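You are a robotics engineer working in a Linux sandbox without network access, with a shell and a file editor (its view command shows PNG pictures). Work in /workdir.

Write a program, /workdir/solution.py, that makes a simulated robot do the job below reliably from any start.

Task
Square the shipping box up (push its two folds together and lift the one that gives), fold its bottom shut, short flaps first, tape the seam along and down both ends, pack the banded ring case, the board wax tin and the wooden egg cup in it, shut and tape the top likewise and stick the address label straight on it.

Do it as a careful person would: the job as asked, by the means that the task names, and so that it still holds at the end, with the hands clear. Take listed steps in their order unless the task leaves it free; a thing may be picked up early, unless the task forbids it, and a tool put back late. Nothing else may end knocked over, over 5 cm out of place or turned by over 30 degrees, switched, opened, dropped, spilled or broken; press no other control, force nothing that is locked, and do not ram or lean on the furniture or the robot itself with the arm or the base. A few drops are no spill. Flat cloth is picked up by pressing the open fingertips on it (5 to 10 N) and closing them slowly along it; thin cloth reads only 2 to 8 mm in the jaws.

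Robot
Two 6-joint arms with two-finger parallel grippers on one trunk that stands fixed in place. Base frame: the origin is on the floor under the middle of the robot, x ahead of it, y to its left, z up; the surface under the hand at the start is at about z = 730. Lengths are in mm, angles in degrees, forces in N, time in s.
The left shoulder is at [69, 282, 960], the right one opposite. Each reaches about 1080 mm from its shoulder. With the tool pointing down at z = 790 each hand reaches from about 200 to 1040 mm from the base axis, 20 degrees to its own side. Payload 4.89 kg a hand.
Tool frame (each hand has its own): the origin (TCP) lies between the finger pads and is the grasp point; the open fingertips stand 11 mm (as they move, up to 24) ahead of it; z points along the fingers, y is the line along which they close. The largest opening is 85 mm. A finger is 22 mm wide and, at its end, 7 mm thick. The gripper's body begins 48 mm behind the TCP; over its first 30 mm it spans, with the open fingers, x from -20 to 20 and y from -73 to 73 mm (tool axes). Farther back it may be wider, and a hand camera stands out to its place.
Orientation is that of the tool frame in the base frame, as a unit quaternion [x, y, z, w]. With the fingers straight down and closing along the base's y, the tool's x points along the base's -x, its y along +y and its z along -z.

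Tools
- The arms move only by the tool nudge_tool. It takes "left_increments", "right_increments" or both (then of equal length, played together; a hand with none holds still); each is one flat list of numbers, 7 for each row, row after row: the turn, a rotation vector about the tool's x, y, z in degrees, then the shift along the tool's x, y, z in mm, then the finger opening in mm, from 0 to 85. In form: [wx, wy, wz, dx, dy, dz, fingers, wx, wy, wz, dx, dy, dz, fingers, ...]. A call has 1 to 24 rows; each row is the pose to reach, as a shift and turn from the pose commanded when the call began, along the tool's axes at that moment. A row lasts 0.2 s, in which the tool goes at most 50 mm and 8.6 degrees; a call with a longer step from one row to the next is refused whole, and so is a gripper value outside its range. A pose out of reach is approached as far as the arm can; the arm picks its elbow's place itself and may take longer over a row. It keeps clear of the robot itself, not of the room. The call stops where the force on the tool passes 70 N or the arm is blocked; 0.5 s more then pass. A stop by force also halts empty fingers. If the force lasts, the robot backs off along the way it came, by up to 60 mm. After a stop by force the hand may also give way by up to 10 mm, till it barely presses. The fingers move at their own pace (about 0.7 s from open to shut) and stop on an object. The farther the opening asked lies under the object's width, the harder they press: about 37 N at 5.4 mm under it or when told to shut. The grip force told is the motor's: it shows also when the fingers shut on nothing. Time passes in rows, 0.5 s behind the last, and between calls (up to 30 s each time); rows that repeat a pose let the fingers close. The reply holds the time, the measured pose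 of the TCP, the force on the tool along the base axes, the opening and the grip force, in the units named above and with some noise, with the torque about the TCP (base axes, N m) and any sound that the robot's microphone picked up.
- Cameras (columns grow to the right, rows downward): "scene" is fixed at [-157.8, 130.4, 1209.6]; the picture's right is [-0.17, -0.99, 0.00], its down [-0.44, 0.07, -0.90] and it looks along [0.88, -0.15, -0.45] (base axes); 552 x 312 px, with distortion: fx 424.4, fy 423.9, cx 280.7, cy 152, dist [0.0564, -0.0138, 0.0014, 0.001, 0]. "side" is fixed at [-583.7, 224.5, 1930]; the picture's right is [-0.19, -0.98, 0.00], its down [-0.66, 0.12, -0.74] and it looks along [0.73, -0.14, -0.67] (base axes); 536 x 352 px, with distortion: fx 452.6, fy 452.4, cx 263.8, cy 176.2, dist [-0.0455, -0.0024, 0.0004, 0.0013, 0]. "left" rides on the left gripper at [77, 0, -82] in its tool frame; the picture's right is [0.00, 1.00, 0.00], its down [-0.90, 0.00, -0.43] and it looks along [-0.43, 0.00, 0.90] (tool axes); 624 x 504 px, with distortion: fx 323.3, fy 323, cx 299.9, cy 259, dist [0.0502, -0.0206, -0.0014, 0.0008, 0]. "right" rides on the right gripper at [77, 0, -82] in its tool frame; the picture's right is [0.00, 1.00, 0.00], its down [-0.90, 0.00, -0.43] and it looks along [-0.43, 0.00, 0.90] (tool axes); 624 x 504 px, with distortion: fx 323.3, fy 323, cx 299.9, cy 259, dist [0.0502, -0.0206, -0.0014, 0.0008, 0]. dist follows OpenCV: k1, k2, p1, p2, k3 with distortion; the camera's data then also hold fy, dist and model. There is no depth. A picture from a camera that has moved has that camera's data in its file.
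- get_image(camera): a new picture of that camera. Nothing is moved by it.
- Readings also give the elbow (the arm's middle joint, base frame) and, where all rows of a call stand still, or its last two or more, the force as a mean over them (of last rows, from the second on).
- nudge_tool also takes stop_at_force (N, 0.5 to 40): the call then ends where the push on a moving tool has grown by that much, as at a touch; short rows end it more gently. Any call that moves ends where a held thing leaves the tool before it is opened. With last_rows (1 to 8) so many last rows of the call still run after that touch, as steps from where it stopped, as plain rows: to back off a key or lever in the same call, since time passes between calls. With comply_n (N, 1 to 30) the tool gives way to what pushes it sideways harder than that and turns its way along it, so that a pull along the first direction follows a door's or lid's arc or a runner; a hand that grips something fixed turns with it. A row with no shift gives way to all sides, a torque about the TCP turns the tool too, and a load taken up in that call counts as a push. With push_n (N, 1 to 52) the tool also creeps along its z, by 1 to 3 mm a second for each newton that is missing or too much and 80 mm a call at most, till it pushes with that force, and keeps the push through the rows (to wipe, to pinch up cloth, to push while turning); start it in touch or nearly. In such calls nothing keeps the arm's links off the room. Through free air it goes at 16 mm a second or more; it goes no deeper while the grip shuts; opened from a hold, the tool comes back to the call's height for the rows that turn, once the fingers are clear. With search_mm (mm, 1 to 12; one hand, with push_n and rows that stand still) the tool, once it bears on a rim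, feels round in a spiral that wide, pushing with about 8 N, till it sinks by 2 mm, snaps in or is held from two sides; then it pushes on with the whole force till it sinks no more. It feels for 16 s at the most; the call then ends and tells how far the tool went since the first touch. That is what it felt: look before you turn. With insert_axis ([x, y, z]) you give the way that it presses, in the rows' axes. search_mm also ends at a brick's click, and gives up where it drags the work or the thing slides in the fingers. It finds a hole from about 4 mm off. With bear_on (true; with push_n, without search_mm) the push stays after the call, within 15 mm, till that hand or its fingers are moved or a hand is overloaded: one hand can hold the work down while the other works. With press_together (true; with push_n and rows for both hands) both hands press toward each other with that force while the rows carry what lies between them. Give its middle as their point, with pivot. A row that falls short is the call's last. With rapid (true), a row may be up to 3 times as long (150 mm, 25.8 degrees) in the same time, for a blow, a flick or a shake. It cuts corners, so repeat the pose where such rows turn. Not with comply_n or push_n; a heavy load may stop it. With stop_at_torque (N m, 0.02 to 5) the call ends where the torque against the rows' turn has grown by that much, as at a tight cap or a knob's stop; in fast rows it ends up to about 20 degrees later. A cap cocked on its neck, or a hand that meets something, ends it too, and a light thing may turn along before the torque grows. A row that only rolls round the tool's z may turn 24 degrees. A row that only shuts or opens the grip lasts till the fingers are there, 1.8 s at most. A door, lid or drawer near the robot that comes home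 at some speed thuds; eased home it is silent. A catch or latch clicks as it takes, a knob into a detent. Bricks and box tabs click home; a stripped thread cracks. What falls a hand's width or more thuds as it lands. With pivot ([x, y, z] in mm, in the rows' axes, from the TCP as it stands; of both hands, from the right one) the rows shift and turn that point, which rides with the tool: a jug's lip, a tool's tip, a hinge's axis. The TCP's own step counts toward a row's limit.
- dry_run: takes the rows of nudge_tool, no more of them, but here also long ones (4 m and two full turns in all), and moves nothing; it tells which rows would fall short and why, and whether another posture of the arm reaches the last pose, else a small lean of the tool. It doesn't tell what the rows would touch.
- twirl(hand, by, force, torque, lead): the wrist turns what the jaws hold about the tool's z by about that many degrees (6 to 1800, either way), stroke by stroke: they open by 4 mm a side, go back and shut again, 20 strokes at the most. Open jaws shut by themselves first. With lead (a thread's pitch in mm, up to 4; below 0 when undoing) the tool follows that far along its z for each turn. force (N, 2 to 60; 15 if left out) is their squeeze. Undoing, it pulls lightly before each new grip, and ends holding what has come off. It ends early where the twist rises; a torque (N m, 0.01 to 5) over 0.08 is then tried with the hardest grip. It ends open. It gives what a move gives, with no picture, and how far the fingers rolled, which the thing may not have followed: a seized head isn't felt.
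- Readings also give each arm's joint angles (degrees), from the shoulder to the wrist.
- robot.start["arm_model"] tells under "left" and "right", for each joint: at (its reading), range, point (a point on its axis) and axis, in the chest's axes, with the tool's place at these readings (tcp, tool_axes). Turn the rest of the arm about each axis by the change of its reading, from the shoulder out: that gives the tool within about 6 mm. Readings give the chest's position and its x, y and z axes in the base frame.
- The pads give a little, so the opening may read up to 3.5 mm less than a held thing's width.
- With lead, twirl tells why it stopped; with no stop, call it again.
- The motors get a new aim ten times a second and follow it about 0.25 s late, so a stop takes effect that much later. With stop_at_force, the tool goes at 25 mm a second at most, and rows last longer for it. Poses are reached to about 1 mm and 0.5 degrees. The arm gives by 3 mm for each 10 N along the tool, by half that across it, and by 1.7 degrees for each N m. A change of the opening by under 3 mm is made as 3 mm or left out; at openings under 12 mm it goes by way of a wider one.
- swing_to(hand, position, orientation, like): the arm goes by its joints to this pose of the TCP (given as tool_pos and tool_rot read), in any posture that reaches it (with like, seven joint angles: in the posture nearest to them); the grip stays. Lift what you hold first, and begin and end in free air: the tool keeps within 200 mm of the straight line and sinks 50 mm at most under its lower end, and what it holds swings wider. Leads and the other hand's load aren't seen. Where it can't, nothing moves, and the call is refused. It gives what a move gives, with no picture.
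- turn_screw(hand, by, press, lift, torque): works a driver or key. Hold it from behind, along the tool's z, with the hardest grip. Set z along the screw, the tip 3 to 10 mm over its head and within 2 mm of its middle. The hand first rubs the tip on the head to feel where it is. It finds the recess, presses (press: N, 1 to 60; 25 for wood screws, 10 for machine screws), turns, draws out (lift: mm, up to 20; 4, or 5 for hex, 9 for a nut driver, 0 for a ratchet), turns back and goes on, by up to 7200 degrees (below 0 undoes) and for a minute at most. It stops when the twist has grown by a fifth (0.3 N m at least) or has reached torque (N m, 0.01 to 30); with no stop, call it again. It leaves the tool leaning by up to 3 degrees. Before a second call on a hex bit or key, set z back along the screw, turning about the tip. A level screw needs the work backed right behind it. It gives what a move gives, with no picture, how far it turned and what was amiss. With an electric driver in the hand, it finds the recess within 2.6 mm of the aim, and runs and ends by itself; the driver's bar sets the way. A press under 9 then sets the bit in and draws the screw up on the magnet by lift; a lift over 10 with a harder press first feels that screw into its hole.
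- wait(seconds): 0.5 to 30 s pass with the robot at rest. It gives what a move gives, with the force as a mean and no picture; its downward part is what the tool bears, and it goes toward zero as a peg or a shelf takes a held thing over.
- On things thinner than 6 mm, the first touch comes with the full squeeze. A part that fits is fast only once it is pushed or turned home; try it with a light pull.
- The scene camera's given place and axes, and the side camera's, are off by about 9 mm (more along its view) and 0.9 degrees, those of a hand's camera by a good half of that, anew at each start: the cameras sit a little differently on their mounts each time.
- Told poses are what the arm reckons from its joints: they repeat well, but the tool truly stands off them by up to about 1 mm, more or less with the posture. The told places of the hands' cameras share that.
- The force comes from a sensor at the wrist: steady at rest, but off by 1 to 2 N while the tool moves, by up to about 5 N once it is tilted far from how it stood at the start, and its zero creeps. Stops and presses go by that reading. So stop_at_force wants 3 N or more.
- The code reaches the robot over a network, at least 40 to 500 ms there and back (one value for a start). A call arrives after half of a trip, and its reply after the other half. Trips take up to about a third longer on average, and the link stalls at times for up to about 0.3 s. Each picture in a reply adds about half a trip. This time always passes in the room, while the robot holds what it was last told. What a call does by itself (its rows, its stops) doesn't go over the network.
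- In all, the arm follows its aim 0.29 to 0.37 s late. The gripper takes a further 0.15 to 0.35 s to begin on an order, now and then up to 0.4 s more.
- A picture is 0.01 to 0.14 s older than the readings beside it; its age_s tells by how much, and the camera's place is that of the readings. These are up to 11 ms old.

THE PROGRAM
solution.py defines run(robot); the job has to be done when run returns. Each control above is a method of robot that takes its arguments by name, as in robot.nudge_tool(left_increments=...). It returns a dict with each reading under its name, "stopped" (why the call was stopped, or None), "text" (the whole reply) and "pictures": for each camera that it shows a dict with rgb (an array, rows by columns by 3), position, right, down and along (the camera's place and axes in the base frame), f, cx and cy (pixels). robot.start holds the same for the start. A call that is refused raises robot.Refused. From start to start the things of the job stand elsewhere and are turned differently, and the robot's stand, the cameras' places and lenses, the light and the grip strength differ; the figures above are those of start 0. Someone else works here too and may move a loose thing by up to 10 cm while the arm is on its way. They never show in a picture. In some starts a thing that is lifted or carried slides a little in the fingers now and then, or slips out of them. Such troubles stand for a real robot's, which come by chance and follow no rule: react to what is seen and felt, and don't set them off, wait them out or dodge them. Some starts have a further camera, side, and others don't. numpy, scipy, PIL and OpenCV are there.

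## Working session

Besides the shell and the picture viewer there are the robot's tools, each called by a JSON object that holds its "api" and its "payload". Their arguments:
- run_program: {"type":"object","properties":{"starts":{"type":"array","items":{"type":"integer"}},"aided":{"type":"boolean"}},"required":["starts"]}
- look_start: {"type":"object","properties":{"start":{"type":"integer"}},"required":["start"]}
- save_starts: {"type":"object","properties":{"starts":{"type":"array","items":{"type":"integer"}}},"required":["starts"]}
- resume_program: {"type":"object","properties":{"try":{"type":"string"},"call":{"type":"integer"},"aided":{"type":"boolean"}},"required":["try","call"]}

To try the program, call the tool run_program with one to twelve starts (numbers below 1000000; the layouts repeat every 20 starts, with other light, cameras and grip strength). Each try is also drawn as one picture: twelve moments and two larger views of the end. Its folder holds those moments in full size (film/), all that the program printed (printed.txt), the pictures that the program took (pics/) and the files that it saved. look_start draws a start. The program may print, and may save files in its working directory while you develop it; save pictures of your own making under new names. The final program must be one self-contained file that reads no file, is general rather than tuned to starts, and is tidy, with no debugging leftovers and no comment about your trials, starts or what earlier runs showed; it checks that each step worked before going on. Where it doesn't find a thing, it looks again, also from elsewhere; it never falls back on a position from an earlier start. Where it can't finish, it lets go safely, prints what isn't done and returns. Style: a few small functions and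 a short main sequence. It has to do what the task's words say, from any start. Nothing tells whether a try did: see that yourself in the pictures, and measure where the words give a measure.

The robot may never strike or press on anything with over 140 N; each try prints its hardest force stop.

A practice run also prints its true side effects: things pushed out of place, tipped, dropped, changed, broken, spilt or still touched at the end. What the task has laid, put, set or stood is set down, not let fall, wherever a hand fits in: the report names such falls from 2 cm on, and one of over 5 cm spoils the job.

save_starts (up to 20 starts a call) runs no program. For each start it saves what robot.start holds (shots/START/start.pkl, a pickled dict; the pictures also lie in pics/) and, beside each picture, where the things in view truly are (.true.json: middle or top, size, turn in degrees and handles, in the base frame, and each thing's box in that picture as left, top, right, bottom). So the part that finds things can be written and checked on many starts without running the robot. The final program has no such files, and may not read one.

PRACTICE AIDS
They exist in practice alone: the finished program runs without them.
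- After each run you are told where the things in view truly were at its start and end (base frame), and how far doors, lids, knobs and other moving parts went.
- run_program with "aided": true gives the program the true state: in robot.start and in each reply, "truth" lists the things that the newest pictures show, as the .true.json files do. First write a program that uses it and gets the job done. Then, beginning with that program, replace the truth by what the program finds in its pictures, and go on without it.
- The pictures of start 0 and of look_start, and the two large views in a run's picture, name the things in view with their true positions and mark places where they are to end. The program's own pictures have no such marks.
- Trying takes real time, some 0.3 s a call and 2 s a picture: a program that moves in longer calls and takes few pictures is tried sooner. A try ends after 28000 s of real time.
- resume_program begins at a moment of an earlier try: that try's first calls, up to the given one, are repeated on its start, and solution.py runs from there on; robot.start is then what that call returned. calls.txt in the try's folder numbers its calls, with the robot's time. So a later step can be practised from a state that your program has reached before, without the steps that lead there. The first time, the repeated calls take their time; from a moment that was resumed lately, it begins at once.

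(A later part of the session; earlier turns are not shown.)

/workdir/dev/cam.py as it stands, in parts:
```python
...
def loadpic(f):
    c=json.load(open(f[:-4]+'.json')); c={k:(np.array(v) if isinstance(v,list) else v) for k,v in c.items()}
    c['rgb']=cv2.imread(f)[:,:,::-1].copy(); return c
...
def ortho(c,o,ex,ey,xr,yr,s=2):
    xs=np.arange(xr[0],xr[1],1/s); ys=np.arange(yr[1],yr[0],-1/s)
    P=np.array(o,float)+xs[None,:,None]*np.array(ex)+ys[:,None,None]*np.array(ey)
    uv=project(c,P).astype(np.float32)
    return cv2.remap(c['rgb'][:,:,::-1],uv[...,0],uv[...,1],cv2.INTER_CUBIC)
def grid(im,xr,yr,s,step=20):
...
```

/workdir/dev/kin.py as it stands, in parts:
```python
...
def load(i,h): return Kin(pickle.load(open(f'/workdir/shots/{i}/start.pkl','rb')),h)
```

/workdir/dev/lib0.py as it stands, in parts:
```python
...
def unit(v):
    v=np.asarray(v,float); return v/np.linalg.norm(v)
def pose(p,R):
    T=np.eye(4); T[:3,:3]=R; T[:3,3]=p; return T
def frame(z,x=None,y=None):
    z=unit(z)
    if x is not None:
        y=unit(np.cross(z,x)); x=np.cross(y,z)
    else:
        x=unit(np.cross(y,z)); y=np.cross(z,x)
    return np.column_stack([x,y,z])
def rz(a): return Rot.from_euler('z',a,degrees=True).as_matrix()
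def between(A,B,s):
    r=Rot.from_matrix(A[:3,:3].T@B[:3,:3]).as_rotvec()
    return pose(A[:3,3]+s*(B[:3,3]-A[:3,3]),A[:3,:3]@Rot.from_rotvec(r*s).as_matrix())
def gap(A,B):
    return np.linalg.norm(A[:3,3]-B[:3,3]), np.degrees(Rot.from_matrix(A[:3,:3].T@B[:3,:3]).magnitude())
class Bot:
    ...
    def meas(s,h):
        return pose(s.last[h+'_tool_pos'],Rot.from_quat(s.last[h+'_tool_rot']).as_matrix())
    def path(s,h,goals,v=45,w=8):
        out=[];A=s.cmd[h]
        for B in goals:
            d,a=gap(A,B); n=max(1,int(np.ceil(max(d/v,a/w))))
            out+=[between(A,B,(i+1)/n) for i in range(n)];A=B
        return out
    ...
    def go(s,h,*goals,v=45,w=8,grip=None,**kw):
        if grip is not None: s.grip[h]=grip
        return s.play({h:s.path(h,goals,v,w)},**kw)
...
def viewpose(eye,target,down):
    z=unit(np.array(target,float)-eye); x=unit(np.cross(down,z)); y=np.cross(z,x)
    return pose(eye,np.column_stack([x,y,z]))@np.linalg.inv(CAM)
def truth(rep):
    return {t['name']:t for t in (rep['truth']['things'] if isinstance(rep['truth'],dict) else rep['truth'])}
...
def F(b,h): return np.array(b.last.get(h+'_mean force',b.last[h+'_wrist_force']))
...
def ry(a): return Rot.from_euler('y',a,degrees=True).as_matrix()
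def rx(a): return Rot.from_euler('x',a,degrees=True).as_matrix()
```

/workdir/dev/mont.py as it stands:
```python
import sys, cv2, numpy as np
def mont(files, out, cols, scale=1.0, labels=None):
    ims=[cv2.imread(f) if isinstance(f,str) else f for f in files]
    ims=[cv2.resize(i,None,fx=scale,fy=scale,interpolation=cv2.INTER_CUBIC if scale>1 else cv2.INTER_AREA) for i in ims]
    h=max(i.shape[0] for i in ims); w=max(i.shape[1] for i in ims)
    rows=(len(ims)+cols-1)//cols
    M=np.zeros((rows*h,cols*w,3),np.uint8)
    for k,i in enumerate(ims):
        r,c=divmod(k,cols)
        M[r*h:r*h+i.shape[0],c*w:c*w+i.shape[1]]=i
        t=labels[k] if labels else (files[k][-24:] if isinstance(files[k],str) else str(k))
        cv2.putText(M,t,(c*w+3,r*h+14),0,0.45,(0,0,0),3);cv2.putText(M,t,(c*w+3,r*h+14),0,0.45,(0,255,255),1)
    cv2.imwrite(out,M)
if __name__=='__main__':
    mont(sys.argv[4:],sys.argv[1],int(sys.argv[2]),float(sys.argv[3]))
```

View /workdir/tmp/a.png

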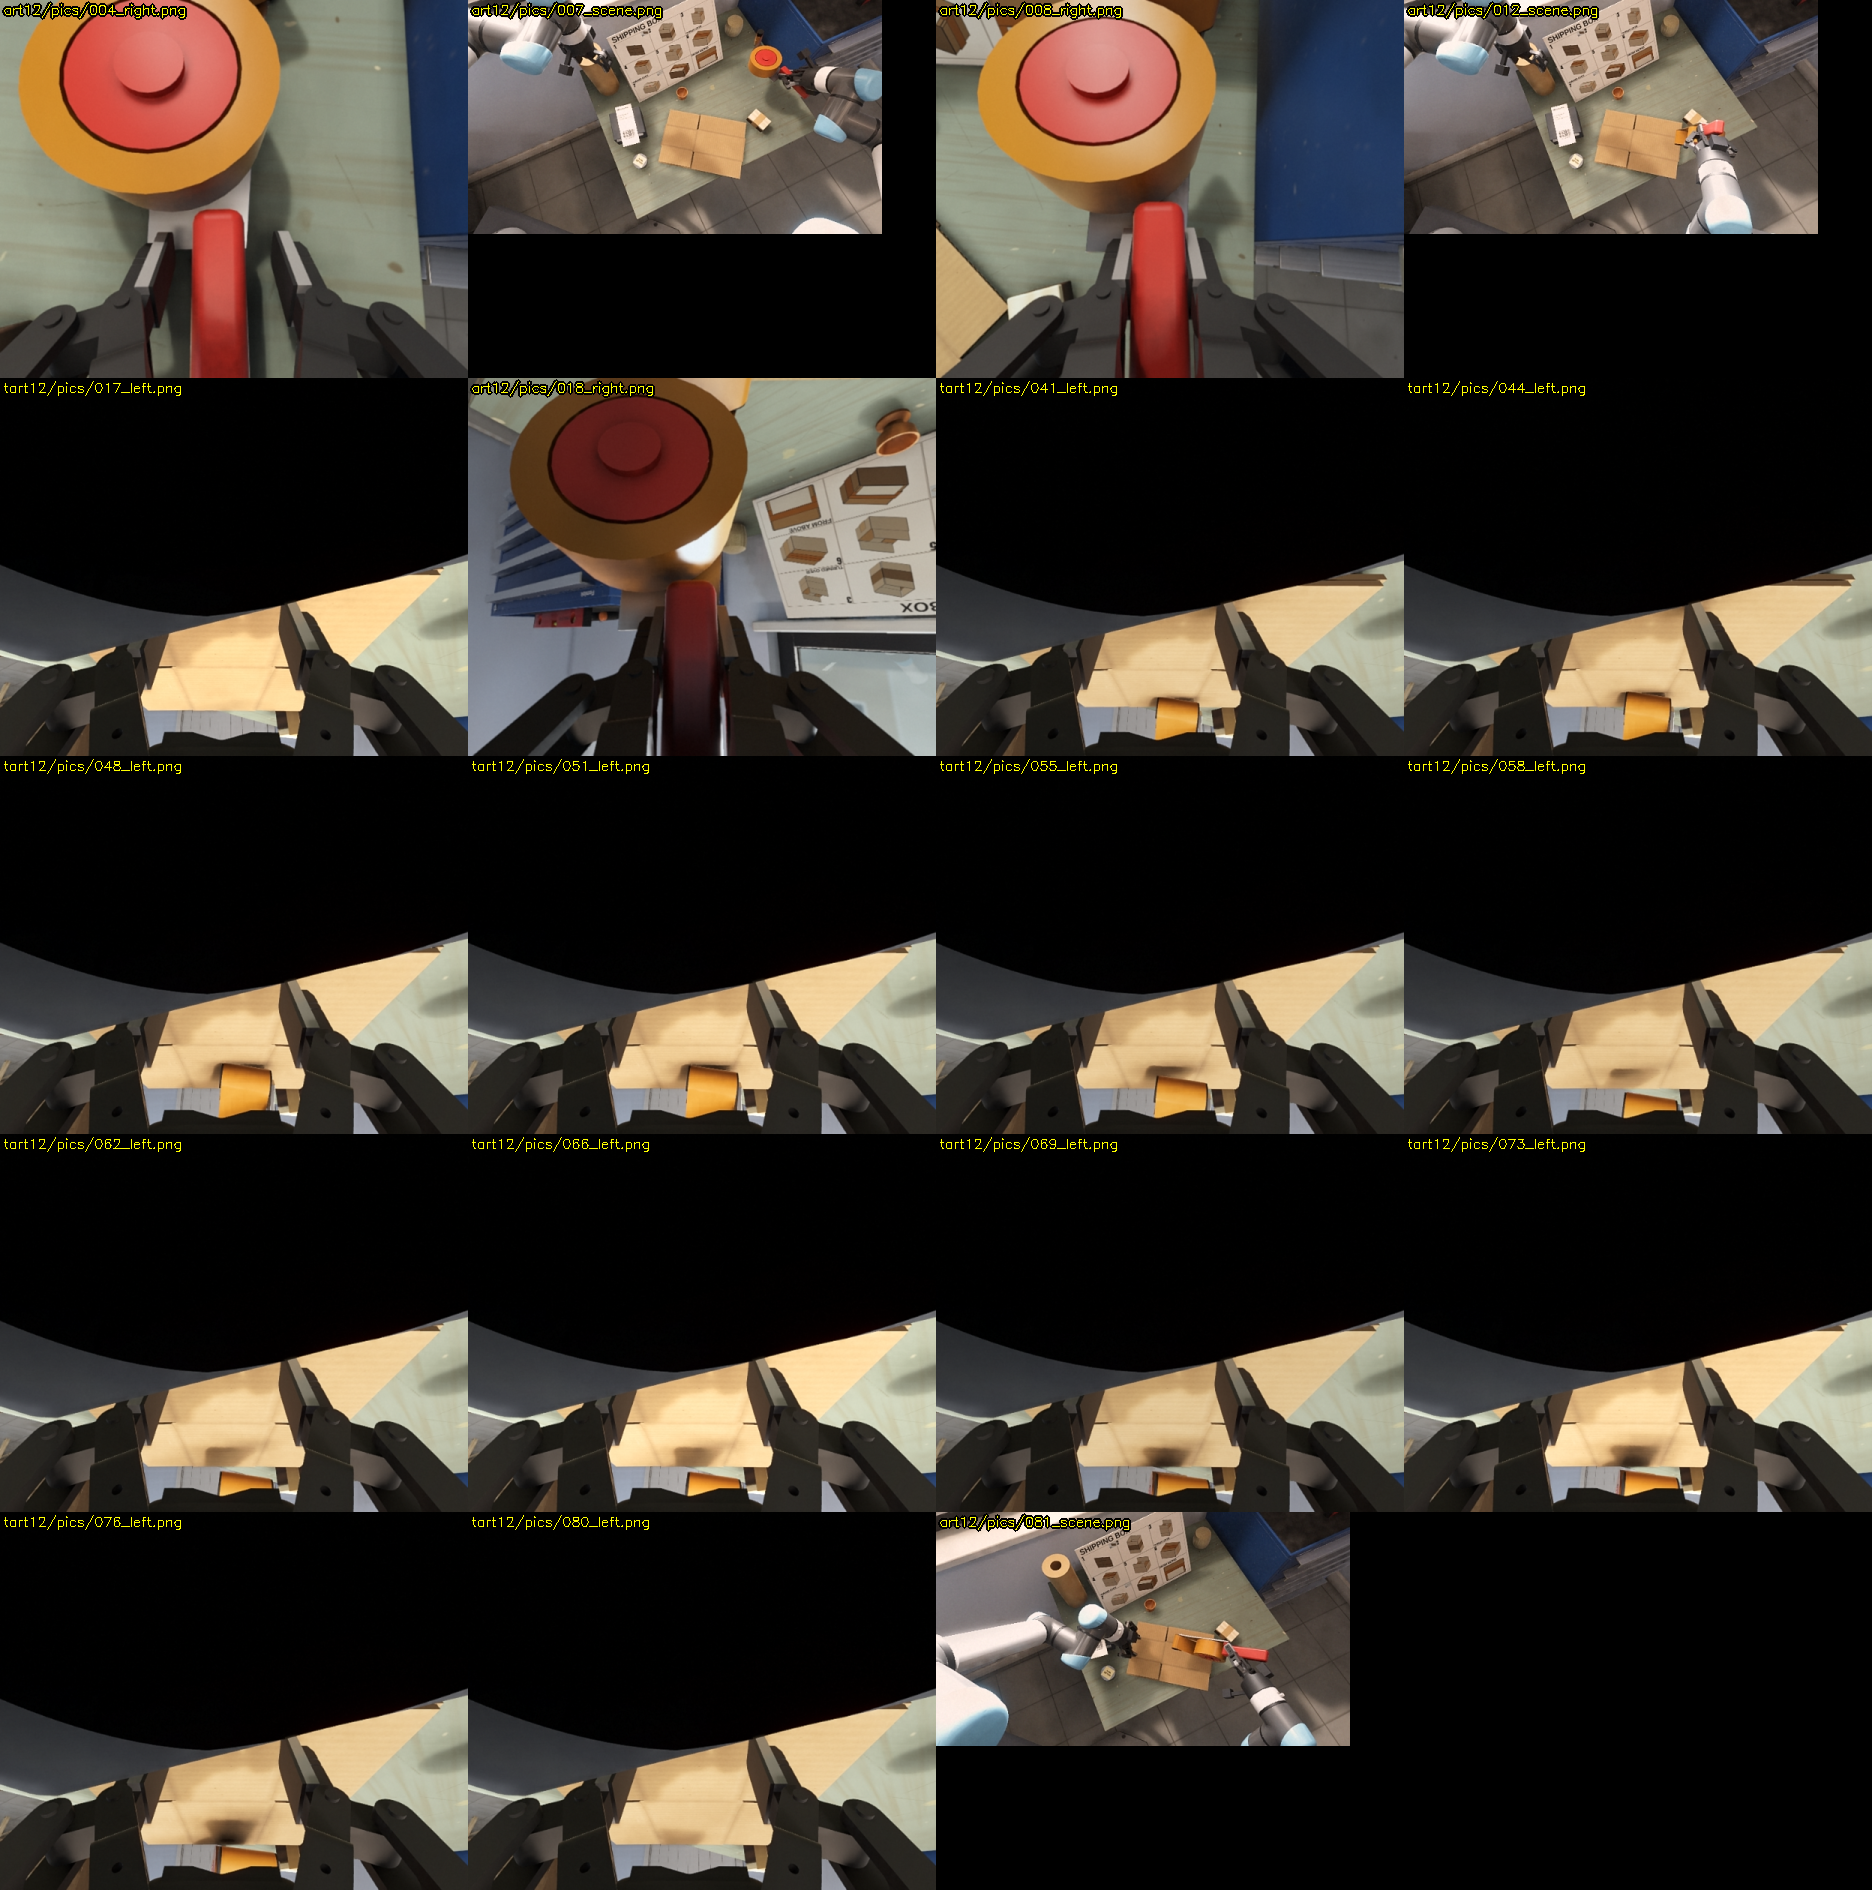

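```bash
cd /workdir && cat > dev/e5.py <<'E'
def run(robot):
    b=Bot(robot)
    T=truth(robot.start); g=T['red tape gun']
    # gripper portraits
    L=pose([600,100,950],frame([0,0,-1],x=[-1,0,0]))
    b.go('left',pose([600,100,1050],L[:3,:3]),L,grip=85)
    b.go('right',viewpose(np.array([570,-200,1030.]),[570,100,1030],[0,0,1])); robot.get_image(camera='right')
    for gr in (85,50,0):
        b.go('left',pose([600,100,950],frame([0,0,-1],x=[0,-1,0])),grip=gr); b.go('left',b.cmd['left']); robot.get_image(camera='right')
    b.go('left',pose([550,100,1050],L[:3,:3]),grip=85)
    G=pose(g['centre'],rz(g['yaw']))
    ph=np.radians(44)
    grip=pose([-50,-19.5,3],frame([np.sin(ph),0,-np.cos(ph)],x=[0,0,1]))   # tool in gun frame
    ph=np.radians(46)
    grip2=pose([-50,-19.5,3],frame([np.sin(ph),0,-np.cos(ph)],x=[0,0,1]))   # tool in gun frame
    nose=pose([141.5,-50.5,0],np.eye(3))
    hold=np.linalg.inv(nose)@grip2
    up=pose([0,0,150],np.eye(3))
    b.go('right',up@G@grip,grip=50); print(b.last['right_joint angles'])
    b.go('right',G@grip,v=20)
    b.go('right',G@grip,grip=0)
    b.go('right',up@G@grip,v=20); print(truth(robot.get_image(camera='scene')).get('red tape gun'))
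    Rb=rz(110); o=np.array([860,-150,730])
    def gun(x,z,lean):
        R=np.column_stack([[0,0,-1],[-1,0,0],[0,1,0]])
        return pose(o+Rb@[x,0,z+12],Rb@ry(lean)@R)@hold
    b.go('right',gun(-70,120,0),v=25,w=6); print(b.last['right_joint angles']); print(truth(robot.get_image(camera='scene')).get('red tape gun'))
    V=viewpose(np.array([690,-20,900.]),o+Rb@[-20,0,-40],[0,0,1])
    b.go('left',pose([V[0,3],V[1,3],1000],V[:3,:3]),V)
    def rep(a,pic=True):
        b.last=robot.wait(seconds=0.5)
        print(a,'R',F(b,'right')@Rb-f0,np.array(b.last['right_ft_torque'])@Rb*1000-t0,'nose',((b.meas('right')@np.linalg.inv(hold))[:3,3]-o)@Rb,b.last['right_gripper_width'],[k for k in b.last if k not in k0])
        if pic: robot.get_image(camera='left')
    b.go('right',gun(-70,10,0),v=20); b.last=robot.wait(seconds=0.5); f0=F(b,'right')@Rb; t0=np.array(b.last['right_ft_torque'])@Rb*1000; k0=set(b.last)
    for z in (2,0,-2,-4):
        b.go('right',gun(-70,z,0)); rep(z,False)
    for x in (-60,-30):
        b.go('right',gun(x,-4,0),v=5); rep(x,x>-40)
    for l in (-20,-35):
        b.go('right',gun(-30,-4,l),v=5,w=4); rep(('lean',l))
    for x in (-20,0,30):
        b.go('right',gun(x,-4,-35),v=5); rep(x,x>-10)
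    for z in (5,15,30):
        b.go('right',gun(30,z,-35),v=5); rep(('up',z))
    for l in (-50,):
        b.go('right',gun(30,30,l),v=5,w=4); rep(('lean',l))
    for x in (40,55):
        b.go('right',gun(x,30,-50),v=5,w=4); rep(('pull',x))
    b.go('right',gun(55,90,-50),v=10,w=4); rep('away')
    print(list(truth(robot.get_image(camera='scene'))))
E
cat dev/lib0.py dev/e5.py > solution.py
```

```text
(no output)
```

{"api": "run_program", "payload": {"starts": [12], "aided": true}}

```text
start 12: the program ran to its end; ended at 89 s after 72 calls; force stops 0; side effects: none; picture: runs/010_start12/film.png
truly, at the start (base frame, mm): shipping box middle [613.0, 3.0, 732.0], turned -82.0 degrees; banded ring case middle [777.0, -242.0, 748.0], turned 65.0 degrees; shipping box inside top [574.0, -2.0, 798.0], turned -82.0 degrees; board wax tin middle [469.0, 143.0, 744.0], turned 78.0 degrees; wooden egg cup middle [785.0, 84.0, 750.0], turned 27.0 degrees; address label middle [575.0, 231.0, 805.0], turned -55.0 degrees; wrapping paper roll middle [725.0, 399.0, 855.0], turned -45.0 degrees; shipping box right top flap middle [710.0, -145.0, 734.0], turned to -0.0 degrees (shut 90.0, open 0.0); shipping box right wall middle [636.0, -155.0, 734.0], turned to 2.0 degrees (shut 90.0, open 0.0); shipping box back top flap middle [709.0, -114.0, 740.0], turned to 0.0 degrees (shut 90.0, open 0.0); shipping box back wall middle [631.0, -125.0, 740.0], turned to 178.0 degrees (shut 90.0, open 0.0); shipping box right bottom flap middle [561.0, -166.0, 734.0], turned to -0.0 degrees (shut 90.0, open 0.0); label feeder middle [578.0, 233.0, 767.0], turned -55.0 degrees; shipping box back bottom flap middle [553.0, -136.0, 740.0], turned to 0.0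 degrees (shut 90.0, open 0.0); red tape gun middle [925.0, -213.0, 759.0], turned 51.0 degrees; packing leaflet middle [917.0, 180.0, 863.0], turned -40.0 degrees
truly, at the end (base frame, mm): banded ring case middle [777.0, -242.0, 748.0], turned 65.0 degrees; shipping box inside top [574.0, -2.0, 798.0], turned -82.0 degrees; board wax tin middle [469.0, 143.0, 744.0], turned 78.0 degrees; wooden egg cup middle [785.0, 84.0, 750.0], turned 27.0 degrees; address label middle [575.0, 231.0, 805.0], turned -55.0 degrees; shipping box back top flap middle [709.0, -114.0, 740.0], turned to 0.0 degrees (shut 90.0, open 0.0); shipping box front top flap middle [691.0, 14.0, 732.0], turned to 0.0 degrees (shut 90.0, open 0.0); shipping box back wall middle [631.0, -125.0, 740.0], turned to 178.0 degrees (shut 90.0, open 0.0); red tape gun middle [925.0, -213.0, 759.0], turned 51.0 degrees; shipping box left top flap middle [683.0, 44.0, 738.0], turned to 0.0 degrees (shut 90.0, open 0.0); shipping box left wall middle [609.0, 33.0, 738.0], turned to 2.0 degrees (shut 90.0, open 0.0); shipping box back bottom flap middle [553.0, -136.0, 740.0], turned to 0.0 degrees (shut 90.0, open 0.0); shipping box right bottom flap middle [561.0, -166.0, 734.0], turned to -0.0 degrees (shut 90.0, open 0.0); shipping box front bottom flap middle [535.0, -8.0, 732.0], turned to 0.0 degrees (shut 90.0, open 0.0); shipping box left bottom flap middle [535.0, 23.0, 738.0], turned to 0.0 degrees (shut 90.0, open 0.0); packing leaflet middle [917.0, 180.0, 863.0], turned -40.0 degrees
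truly, parts that move: shipping box right top flap turns from 90 (shut) to 0 (open) degrees: -0 at the start, -0 to -0 on the way, -0 at the end; shipping box right wall turns from 90 (shut) to 0 (open) degrees: 2 at the start, 2 to 2 on the way, 2 at the end; shipping box back top flap turns from 90 (shut) to 0 (open) degrees: 0 at the start, 0 to 0 on the way, 0 at the end; shipping box back wall turns from 90 (shut) to 0 (open) degrees: 178 at the start, 178 to 178 on the way, 178 at the end; shipping box right bottom flap turns from 90 (shut) to 0 (open) degrees: -0 at the start, -0 to -0 on the way, -0 at the end; shipping box back bottom flap turns from 90 (shut) to 0 (open) degrees: 0 at the start, 0 to 0 on the way, 0 at the end; shipping box left wall turns from 90 (shut) to 0 (open) degrees: 2 at the start, 2 to 2 on the way, 2 at the end; shipping box left top flap turns from 90 (shut) to 0 (open) degrees: 0 at the start, 0 to 0 on the way, 0 at the end
stopped right None [178.7  68.9]
[-4.4, 30.5, 0.0, 84.4, 118.1, 51.3, -175.6]
stopped right None [269.   68.4]
stopped right None [263.9  67.4]
stopped right None [170.2  67. ]
{'name': 'red tape gun', 'centre': [925.0, -213.0, 759.0], 'size': [307.0, 125.0, 58.0], 'yaw': 51.0, 'tilt': 0, 'foot_top_z': [730.0, 788.0], 'handles': [[881.0, -297.0, 759.0]]}
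[-1.5, 33.5, 0.0, 79.5, 155.0, 75.3, -16.0]
{'name': 'red tape gun', 'centre': [925.0, -213.0, 759.0], 'size': [307.0, 125.0, 58.0], 'yaw': 51.0, 'tilt': 0, 'foot_top_z': [730.0, 788.0], 'handles': [[881.0, -297.0, 759.0]]}
2 R [ 0.   0.1 -0.2] [-59.8  11.1 -30. ] nose [-70.4  -0.3  15.4] 0.0 []
0 R [ 0.1 -0.1 -0.8] [-42.7  58.1 -70. ] nose [-71.   -0.3  12.7] 0.0 []
-2 R [-0.1  0.2 -0.3] [-79.5 -13.6 -10. ] nose [-70.9  -0.3  10.5] 0.0 []
-4 R [ 0.2  0.5 -0.3] [-90.5  43.6 -40. ] nose [-70.8  -0.4   8.4] 0.0 []
-60 R [-0.2 -0.1 -1.1] [-133.3  -15.3   10. ] nose [-61.5  -0.6   8.4] 0.0 []
-30 R [-0.4  0.  -0.9] [-139.3   -2.5  -20. ] nose [-31.2  -0.9   8.4] 0.0 []
('lean', -20) R [-0.3  0.5 -0.6] [-53.   29.9 -10. ] nose [-31.5  -0.6   8.6] 0.0 []
('lean', -35) R [-0.8  0.6 -0.2] [-21.4  29.1  50. ] nose [-31.3  -0.6   8.2] 0.0 []
-20 R [-1.3  1.1 -0.6] [-118.8  -63.2  110. ] nose [-21.8  -0.7   8.1] 0.0 []
0 R [-0.9  0.9 -0.7] [-190.5  -26.4   40. ] nose [-1.7 -0.5  7.9] 0.0 []
30 R [-1.1  1.1 -0.6] [-133.3  -15.3   40. ] nose [28.2 -1.1  7.5] 0.0 []
('up', 5) R [-0.6  0.6 -1.2] [-175.2  -42.7  -10. ] nose [28.9 -1.3 16.2] 0.0 []
('up', 15) R [-0.7  0.9 -0.6] [-120.5   -9.4   30. ] nose [29.  -1.1 26.7] 0.0 []
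('up', 30) R [-0.6  0.8 -0.8] [-139.3   -2.5    0. ] nose [28.9 -1.2 41.6] 0.0 []
('lean', -50) R [-0.4  0.8  0.4] [-18.8 123.9  10. ] nose [29.8 -0.5 42.2] 0.0 []
('pull', 40) R [-0.8  1.1 -0.4] [-144.4   41.9  -10. ] nose [39.1 -0.4 42.1] 0.0 []
('pull', 55) R [-1.2  0.8 -0.2] [-97.4  24.8  70. ] nose [54.3 -0.8 42.4] 0.0 []
away R [-0.8  1.2 -0.4] [-125.6   35.1   10. ] nose [ 54.4  -0.8 102.5] 0.0 []
['banded ring case', 'shipping box inside', 'board wax tin', 'wooden egg cup', 'address label', 'shipping box back top flap', 'shipping box front top flap', 'shipping box back wall', 'red tape gun', 'shipping box left top flap', 'shipping box left wall', 'shipping box back bottom flap', 'shipping box right bottom flap', 'shipping box front bottom flap', 'shipping box left bottom flap', 'packing leaflet']
```

```bash
cd /workdir && d=$(ls -d runs/*|tail -1); python3 dev/mont.py tmp/a.png 4 0.75 $(ls $d/pics/*.png | grep -v 000_ | grep -v scene)
```

```text
(no output)
```

View /workdir/tmp/a.png

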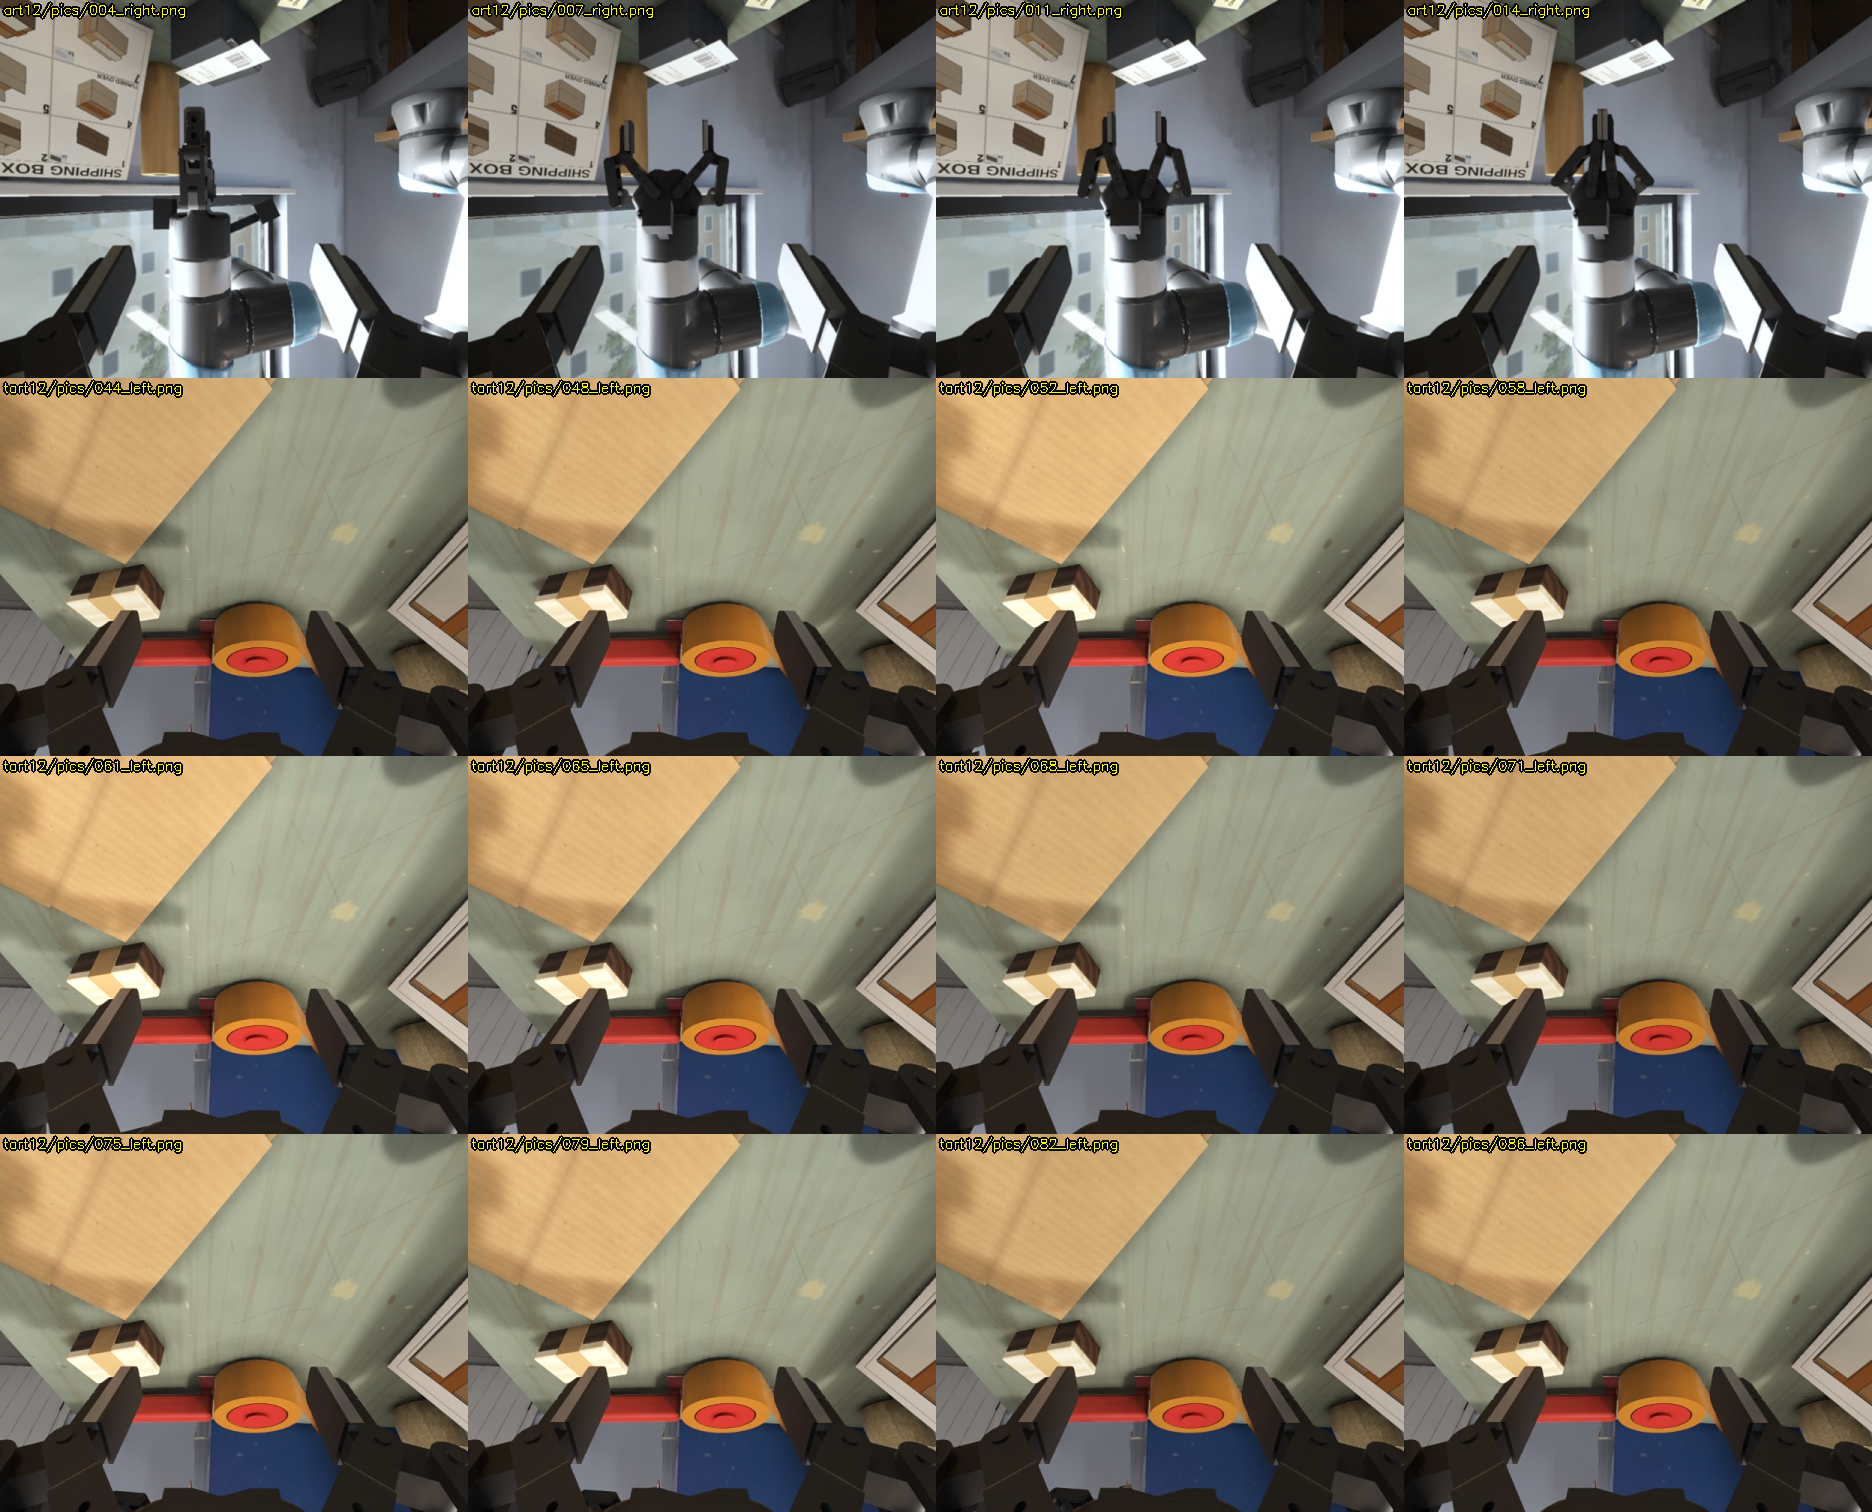

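```bash
cd /workdir && python3 - <<'E'
import sys; sys.path.insert(0,'dev')
from cam import *
out=[]
for f in ('004','007','011','014'):
    c=loadpic(f'runs/010_start12/pics/{f}_right.png')
    im=ortho(c,[600,100,950],[-1,0,0],[0,0,1],(-90,130) if f=='004' else (-90,90),(-40,300),2.4)
    im=(255*(im/255.)**0.55).astype(np.uint8)
    out.append(grid(im,(-90,130) if f=='004' else (-90,90),(-40,300),2.4))
cv2.imwrite('tmp/a.png',np.hstack(out))
E
```

```text
(no output)
```

View /workdir/tmp/a.png

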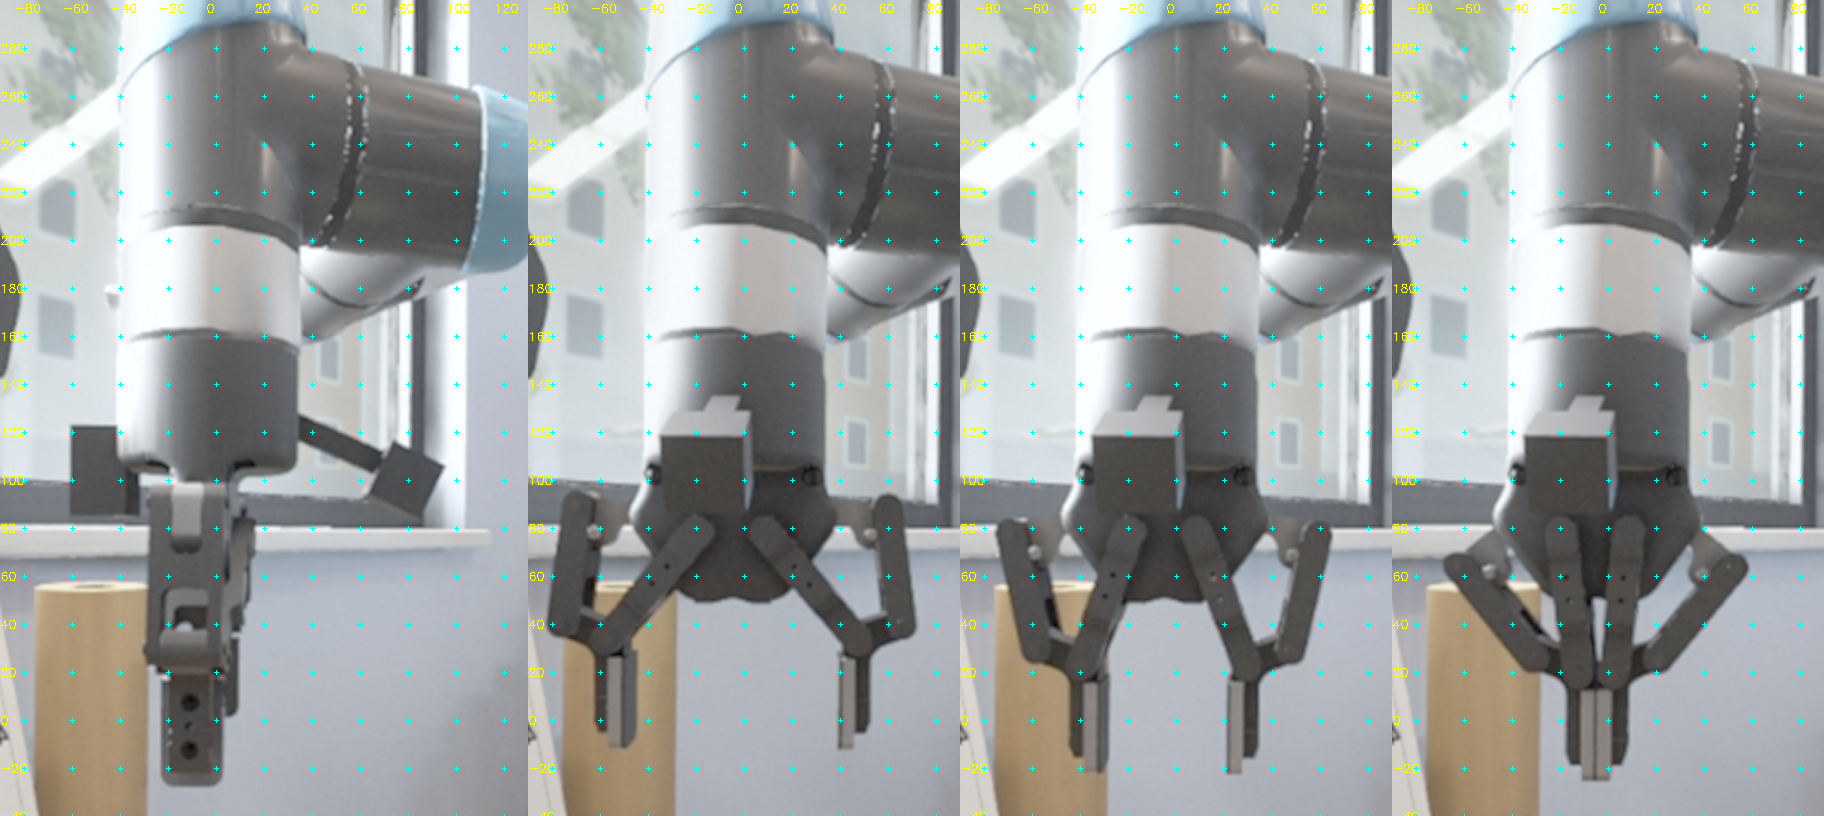

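```bash
cd /workdir && cat >> dev/lib0.py <<'E'
LIM=np.array([[-170,170],[-95,112],[2,164],[-66,273],[-170,170],[-175,175]],float)
MIR=np.diag([1.,-1,1,1])
def ik(h,T):
    if h=='left': T=MIR@T@MIR
    W=T[:3,3]-242*T[:3,2]-[60,-420,960]
    q1=np.degrees(np.arctan2(W[1],W[0])-np.arcsin(134/np.hypot(*W[:2])))
    A=rz(-q1); W=A@W; R=A@T[:3,:3]; z=R[:,2]
    q5=np.degrees(np.arccos(np.clip(-z[1],-1,1)))
    a=unit(np.cross([0,1,0],z)); C=W+100*a
    c=(C[0]**2+C[2]**2-425**2-392**2)/(2*425*392)
    q3=np.arccos(np.clip(c,-1,1)); q2=np.arctan2(C[0],C[2])-np.arctan2(392*np.sin(q3),425+392*np.cos(q3))
    q4=np.degrees(q2+q3+np.arctan2(-a[2],-a[0])); q4=(q4+66)%360-66
    q6=np.degrees(np.arctan2(R[:,0]@np.cross(z,a),R[:,0]@a))
    return np.array([q1,np.degrees(q2),np.degrees(q3),q4,q5,q6])
def fk(h,q):
    A=rz(q[0]); s=np.array([60,-420,960.]); e=s+A@ry(q[1])@[0,0,425]; w=e+A@ry(q[1]+q[2])@[0,0,392]
    B=A@ry(q[1]+q[2]-q[3]); w2=w+A@[0,134,0]; w3=w2+B@[100,0,0]
    R=B@rx(90-q[4])@rz(-q[5])@np.diag([-1.,1,-1]); T=pose(w3+242*R[:,2],R)
    pts=np.array([s,e,w,w2,w3])
    return (MIR@T@MIR,pts*[1,-1,1]) if h=='left' else (T,pts)
def jpath(h,A,B,v=45,w=8):
    qa,qb=ik(h,A),ik(h,B); n=2
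    while True:
        P=[A]+[pose(A[:3,3]+(B[:3,3]-A[:3,3])*i/n,fk(h,qa+(qb-qa)*i/n)[0][:3,:3]) for i in range(1,n)]+[B]
        if all(g[0]<=v and g[1]<=w for g in (gap(a,c) for a,c in zip(P,P[1:]))): return P[1:]
        n+=1
def _path(s,h,goals,v=45,w=8):
    out=[];A=s.cmd[h]
    for B in goals:
        d,a=gap(A,B); n=max(1,int(np.ceil(max(d/v,a/w))))
        out+=jpath(h,A,B,v,w) if a>40 else [between(A,B,(i+1)/n) for i in range(n)];A=B
    return out
Bot.path=_path
E
python3 - <<'E'
exec(open('/workdir/dev/lib0.py').read())
import sys; sys.path.insert(0,'/workdir/dev'); import kin
rng=np.random.default_rng(0)
for h in ('left','right'):
    k=kin.load(0,h)
    for _ in range(3):
        q=np.array([10,30,90,120,90,0])+rng.uniform(-1,1,6)*[30,20,30,50,60,170]
        T=k.fk(q)[0]; print(q,ik(h,T),gap(fk(h,q)[0],T))
E
```

```text
[ 18.2  20.8  62.5  71.7 127.6 140.3] [ 18.2  20.8  62.5  71.7  52.4 140.3] (np.float64(0.10112810714976307), np.float64(0.01522158665301041))
[  16.4   39.2   92.6  163.5  127.9 -169.1] [  16.4   39.2   92.6  163.5   52.1 -169.1] (np.float64(0.052554692313445034), np.float64(0.014602219136321194))
[ 31.4  11.3 103.8  87.6 133.6  14.1] [ 31.4  11.3 103.8  87.6  46.4  14.1] (np.float64(0.1786835602678761), np.float64(0.015347507851120773))
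[ -2.   26.9  61.7  82.4 110.5  50. ] [-2.  26.9 61.7 82.4 69.5 50.1] (np.float64(0.2780291906654618), np.float64(0.009954192862563485))
[ 16.9  25.3 119.8 168.1 112.3  51.2] [ 16.9  25.3 119.8 168.1  67.7  51.2] (np.float64(0.12429677984194655), np.float64(0.01090856849548573))
[ 21.3  25.6  68.1 142.1  93.  -64.5] [ 21.3  25.5  68.1 142.1  86.9 -64.5] (np.float64(0.10851439215236743), np.float64(0.01144255914107515))
```

```bash
cd /workdir && sed -i 's/q5=np.degrees(np.arccos(np.clip(-z\[1\],-1,1)))/q5=np.degrees(np.arccos(np.clip(z[1],-1,1)))/' dev/lib0.py && python3 - <<'E'
s=open('dev/e5.py').read()
a=s.index('    # gripper portraits'); b=s.index('    G=pose(')
s=s[:a]+s[b:]
open('dev/e5.py','w').write(s)
E
cat dev/lib0.py dev/e5.py > solution.py
```

```text
(no output)
```

{"api": "run_program", "payload": {"starts": [12], "aided": true}}

```text
start 12: the program ran to its end; ended at 76 s after 60 calls; force stops 0; side effects: parcel gun is still touched; picture: runs/011_start12/film.png
truly, at the start (base frame, mm): shipping box middle [613.0, 3.0, 732.0], turned -82.0 degrees; banded ring case middle [777.0, -242.0, 748.0], turned 65.0 degrees; shipping box inside top [574.0, -2.0, 798.0], turned -82.0 degrees; board wax tin middle [469.0, 143.0, 744.0], turned 78.0 degrees; wooden egg cup middle [785.0, 84.0, 750.0], turned 27.0 degrees; address label middle [575.0, 231.0, 805.0], turned -55.0 degrees; wrapping paper roll middle [725.0, 399.0, 855.0], turned -45.0 degrees; shipping box right top flap middle [710.0, -145.0, 734.0], turned to -0.0 degrees (shut 90.0, open 0.0); shipping box right wall middle [636.0, -155.0, 734.0], turned to 2.0 degrees (shut 90.0, open 0.0); shipping box back top flap middle [709.0, -114.0, 740.0], turned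 to 0.0 degrees (shut 90.0, open 0.0); shipping box back wall middle [631.0, -125.0, 740.0], turned to 178.0 degrees (shut 90.0, open 0.0); shipping box right bottom flap middle [561.0, -166.0, 734.0], turned to -0.0 degrees (shut 90.0, open 0.0); label feeder middle [578.0, 233.0, 767.0], turned -55.0 degrees; shipping box back bottom flap middle [553.0, -136.0, 740.0], turned to 0.0 degrees (shut 90.0, open 0.0); red tape gun middle [925.0, -213.0, 759.0], turned 51.0 degrees; packing leaflet middle [917.0, 180.0, 863.0], turned -40.0 degrees
truly, at the end (base frame, mm): banded ring case middle [777.0, -242.0, 748.0], turned 65.0 degrees; shipping box inside top [574.0, -2.0, 798.0], turned -82.0 degrees; board wax tin middle [469.0, 143.0, 744.0], turned 78.0 degrees; wooden egg cup middle [785.0, 84.0, 750.0], turned 27.0 degrees; address label middle [575.0, 231.0, 805.0], turned -55.0 degrees; red tape gun middle [888.0, -229.0, 885.0], turned 110.0 degrees; shipping box back top flap middle [709.0, -114.0, 740.0], turned to 0.0 degrees (shut 90.0, open 0.0); shipping box front top flap middle [691.0, 14.0, 732.0], turned to 0.0 degrees (shut 90.0, open 0.0); shipping box back wall middle [631.0, -125.0, 740.0], turned to 178.0 degrees (shut 90.0, open 0.0); shipping box left top flap middle [683.0, 44.0, 738.0], turned to 0.0 degrees (shut 90.0, open 0.0); shipping box left wall middle [609.0, 33.0, 738.0], turned to 2.0 degrees (shut 90.0, open 0.0); shipping box back bottom flap middle [553.0, -136.0, 740.0], turned to 0.0 degrees (shut 90.0, open 0.0); shipping box right bottom flap middle [561.0, -166.0, 734.0], turned to -0.0 degrees (shut 90.0, open 0.0); shipping box front bottom flap middle [535.0, -8.0, 732.0], turned to 0.0 degrees (shut 90.0, open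 0.0); shipping box left bottom flap middle [535.0, 23.0, 738.0], turned to 0.0 degrees (shut 90.0, open 0.0); packing leaflet middle [917.0, 180.0, 863.0], turned -40.0 degrees
truly, parts that move: shipping box right top flap turns from 90 (shut) to 0 (open) degrees: -0 at the start, -0 to -0 on the way, -0 at the end; shipping box right wall turns from 90 (shut) to 0 (open) degrees: 2 at the start, 2 to 2 on the way, 2 at the end; shipping box back top flap turns from 90 (shut) to 0 (open) degrees: 0 at the start, 0 to 0 on the way, 0 at the end; shipping box back wall turns from 90 (shut) to 0 (open) degrees: 178 at the start, 178 to 178 on the way, 178 at the end; shipping box right bottom flap turns from 90 (shut) to 0 (open) degrees: -0 at the start, -0 to -0 on the way, -0 at the end; shipping box back bottom flap turns from 90 (shut) to 0 (open) degrees: 0 at the start, 0 to 0 on the way, 0 at the end; shipping box front top flap turns from 90 (shut) to 0 (open) degrees: 0 at the start, 0 to 0 on the way, 0 at the end; shipping box left top flap turns from 90 (shut) to 0 (open) degrees: 0 at the start, 0 to 0 on the way, 0 at the end
[-8.5, 46.8, 0.0, 75.3, 148.1, 53.2, 129.4]
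{'name': 'red tape gun', 'centre': [927.0, -214.0, 907.0], 'size': [307.0, 125.0, 58.0], 'yaw': 51.0, 'tilt': 3, 'foot_top_z': [869.0, 944.0], 'handles': [[882.0, -297.0, 912.0]]}
[-1.5, 33.6, 0.0, 79.3, 154.7, 75.1, -15.7]
{'name': 'red tape gun', 'centre': [900.0, -261.0, 1002.0], 'size': [307.0, 125.0, 58.0], 'yaw': 34.0, 'tilt': 91, 'foot_top_z': [848.0, 1157.0], 'handles': [[893.0, -245.0, 1096.0]]}
2 R [0.6 0.2 0.1] [ 21.4  88.  -90. ] nose [-69.3   0.2  13.5] 22.0 []
0 R [0.3 0.1 3.8] [  90.5 -160.6  -70. ] nose [-68.8   0.3  13. ] 22.0 []
-2 R [-0.1  0.1  7.8] [  98.2 -227.3  -10. ] nose [-68.8   0.4  13. ] 22.0 []
-4 R [-0.5  0.1 11.3] [ 154.6 -247.8  -60. ] nose [-68.7   0.5  13.1] 22.0 []
-60 R [-1.5  0.2 11.7] [  97.4 -141.9   10. ] nose [-61.    0.9  13.1] 22.0 []
-30 R [-1.4  0.  10.8] [152.9 -76.9 -50. ] nose [-31.2   0.9  13.1] 22.0 []
('lean', -20) R [0.7 0.3 6.9] [   6.7 -449.4 -100. ] nose [-27.8   0.8  11.3] 22.0 []
('lean', -35) R [0.4 1.3 4.7] [  -9.5 -347.7   20. ] nose [-28.3   0.6  10.5] 22.0 []
-20 R [-0.6  0.9  4.2] [ -27.4 -309.3   10. ] nose [-19.1   0.6  10.6] 22.0 []
0 R [-1.2  1.2  4.4] [ -36.9 -422.9   30. ] nose [ 1.2  0.7 10.6] 22.0 []
30 R [-0.9  1.   5.2] [-121.5 -509.2   10. ] nose [31.9  0.8 10.2] 22.0 []
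('up', 5) R [-0.8  0.9 -0.2] [-43.5 143.5  60. ] nose [29.3  0.4 15.7] 22.0 []
('up', 15) R [-0.5  0.8 -0.2] [-46.1 165.8   0. ] nose [30.1  0.7 26.4] 22.0 []
('up', 30) R [-0.4  0.8 -0. ] [  5.2 189.7  20. ] nose [30.5  1.  41.9] 22.0 []
('lean', -50) R [-0.1  1.1  0.7] [ 60.8 371.6 -10. ] nose [29.8  1.1 41.4] 22.0 []
('pull', 40) R [-0.6  1.2  0.9] [ 54.8 384.4   0. ] nose [39.7  0.4 41.2] 22.0 []
('pull', 55) R [-0.9  1.2  0.7] [ -4.2 310.1  40. ] nose [54.3  0.3 41.3] 22.0 []
away R [-0.7  1.2  0.2] [-26.4 307.6   0. ] nose [ 54.8   0.4 100.8] 22.0 []
['banded ring case', 'shipping box inside', 'board wax tin', 'wooden egg cup', 'address label', 'red tape gun', 'shipping box back top flap', 'shipping box right top flap', 'shipping box front top flap', 'shipping box back wall', 'shipping box right wall', 'shipping box left top flap', 'shipping box left wall', 'shipping box back bottom flap', 'shipping box right bottom flap', 'shipping box front bottom flap']
```

```bash
cd /workdir && d=$(ls -d runs/*|tail -1); python3 dev/mont.py tmp/a.png 4 0.75 $(ls $d/pics/*.png | grep -v 000_ | grep -v scene)
```

```text
(no output)
```

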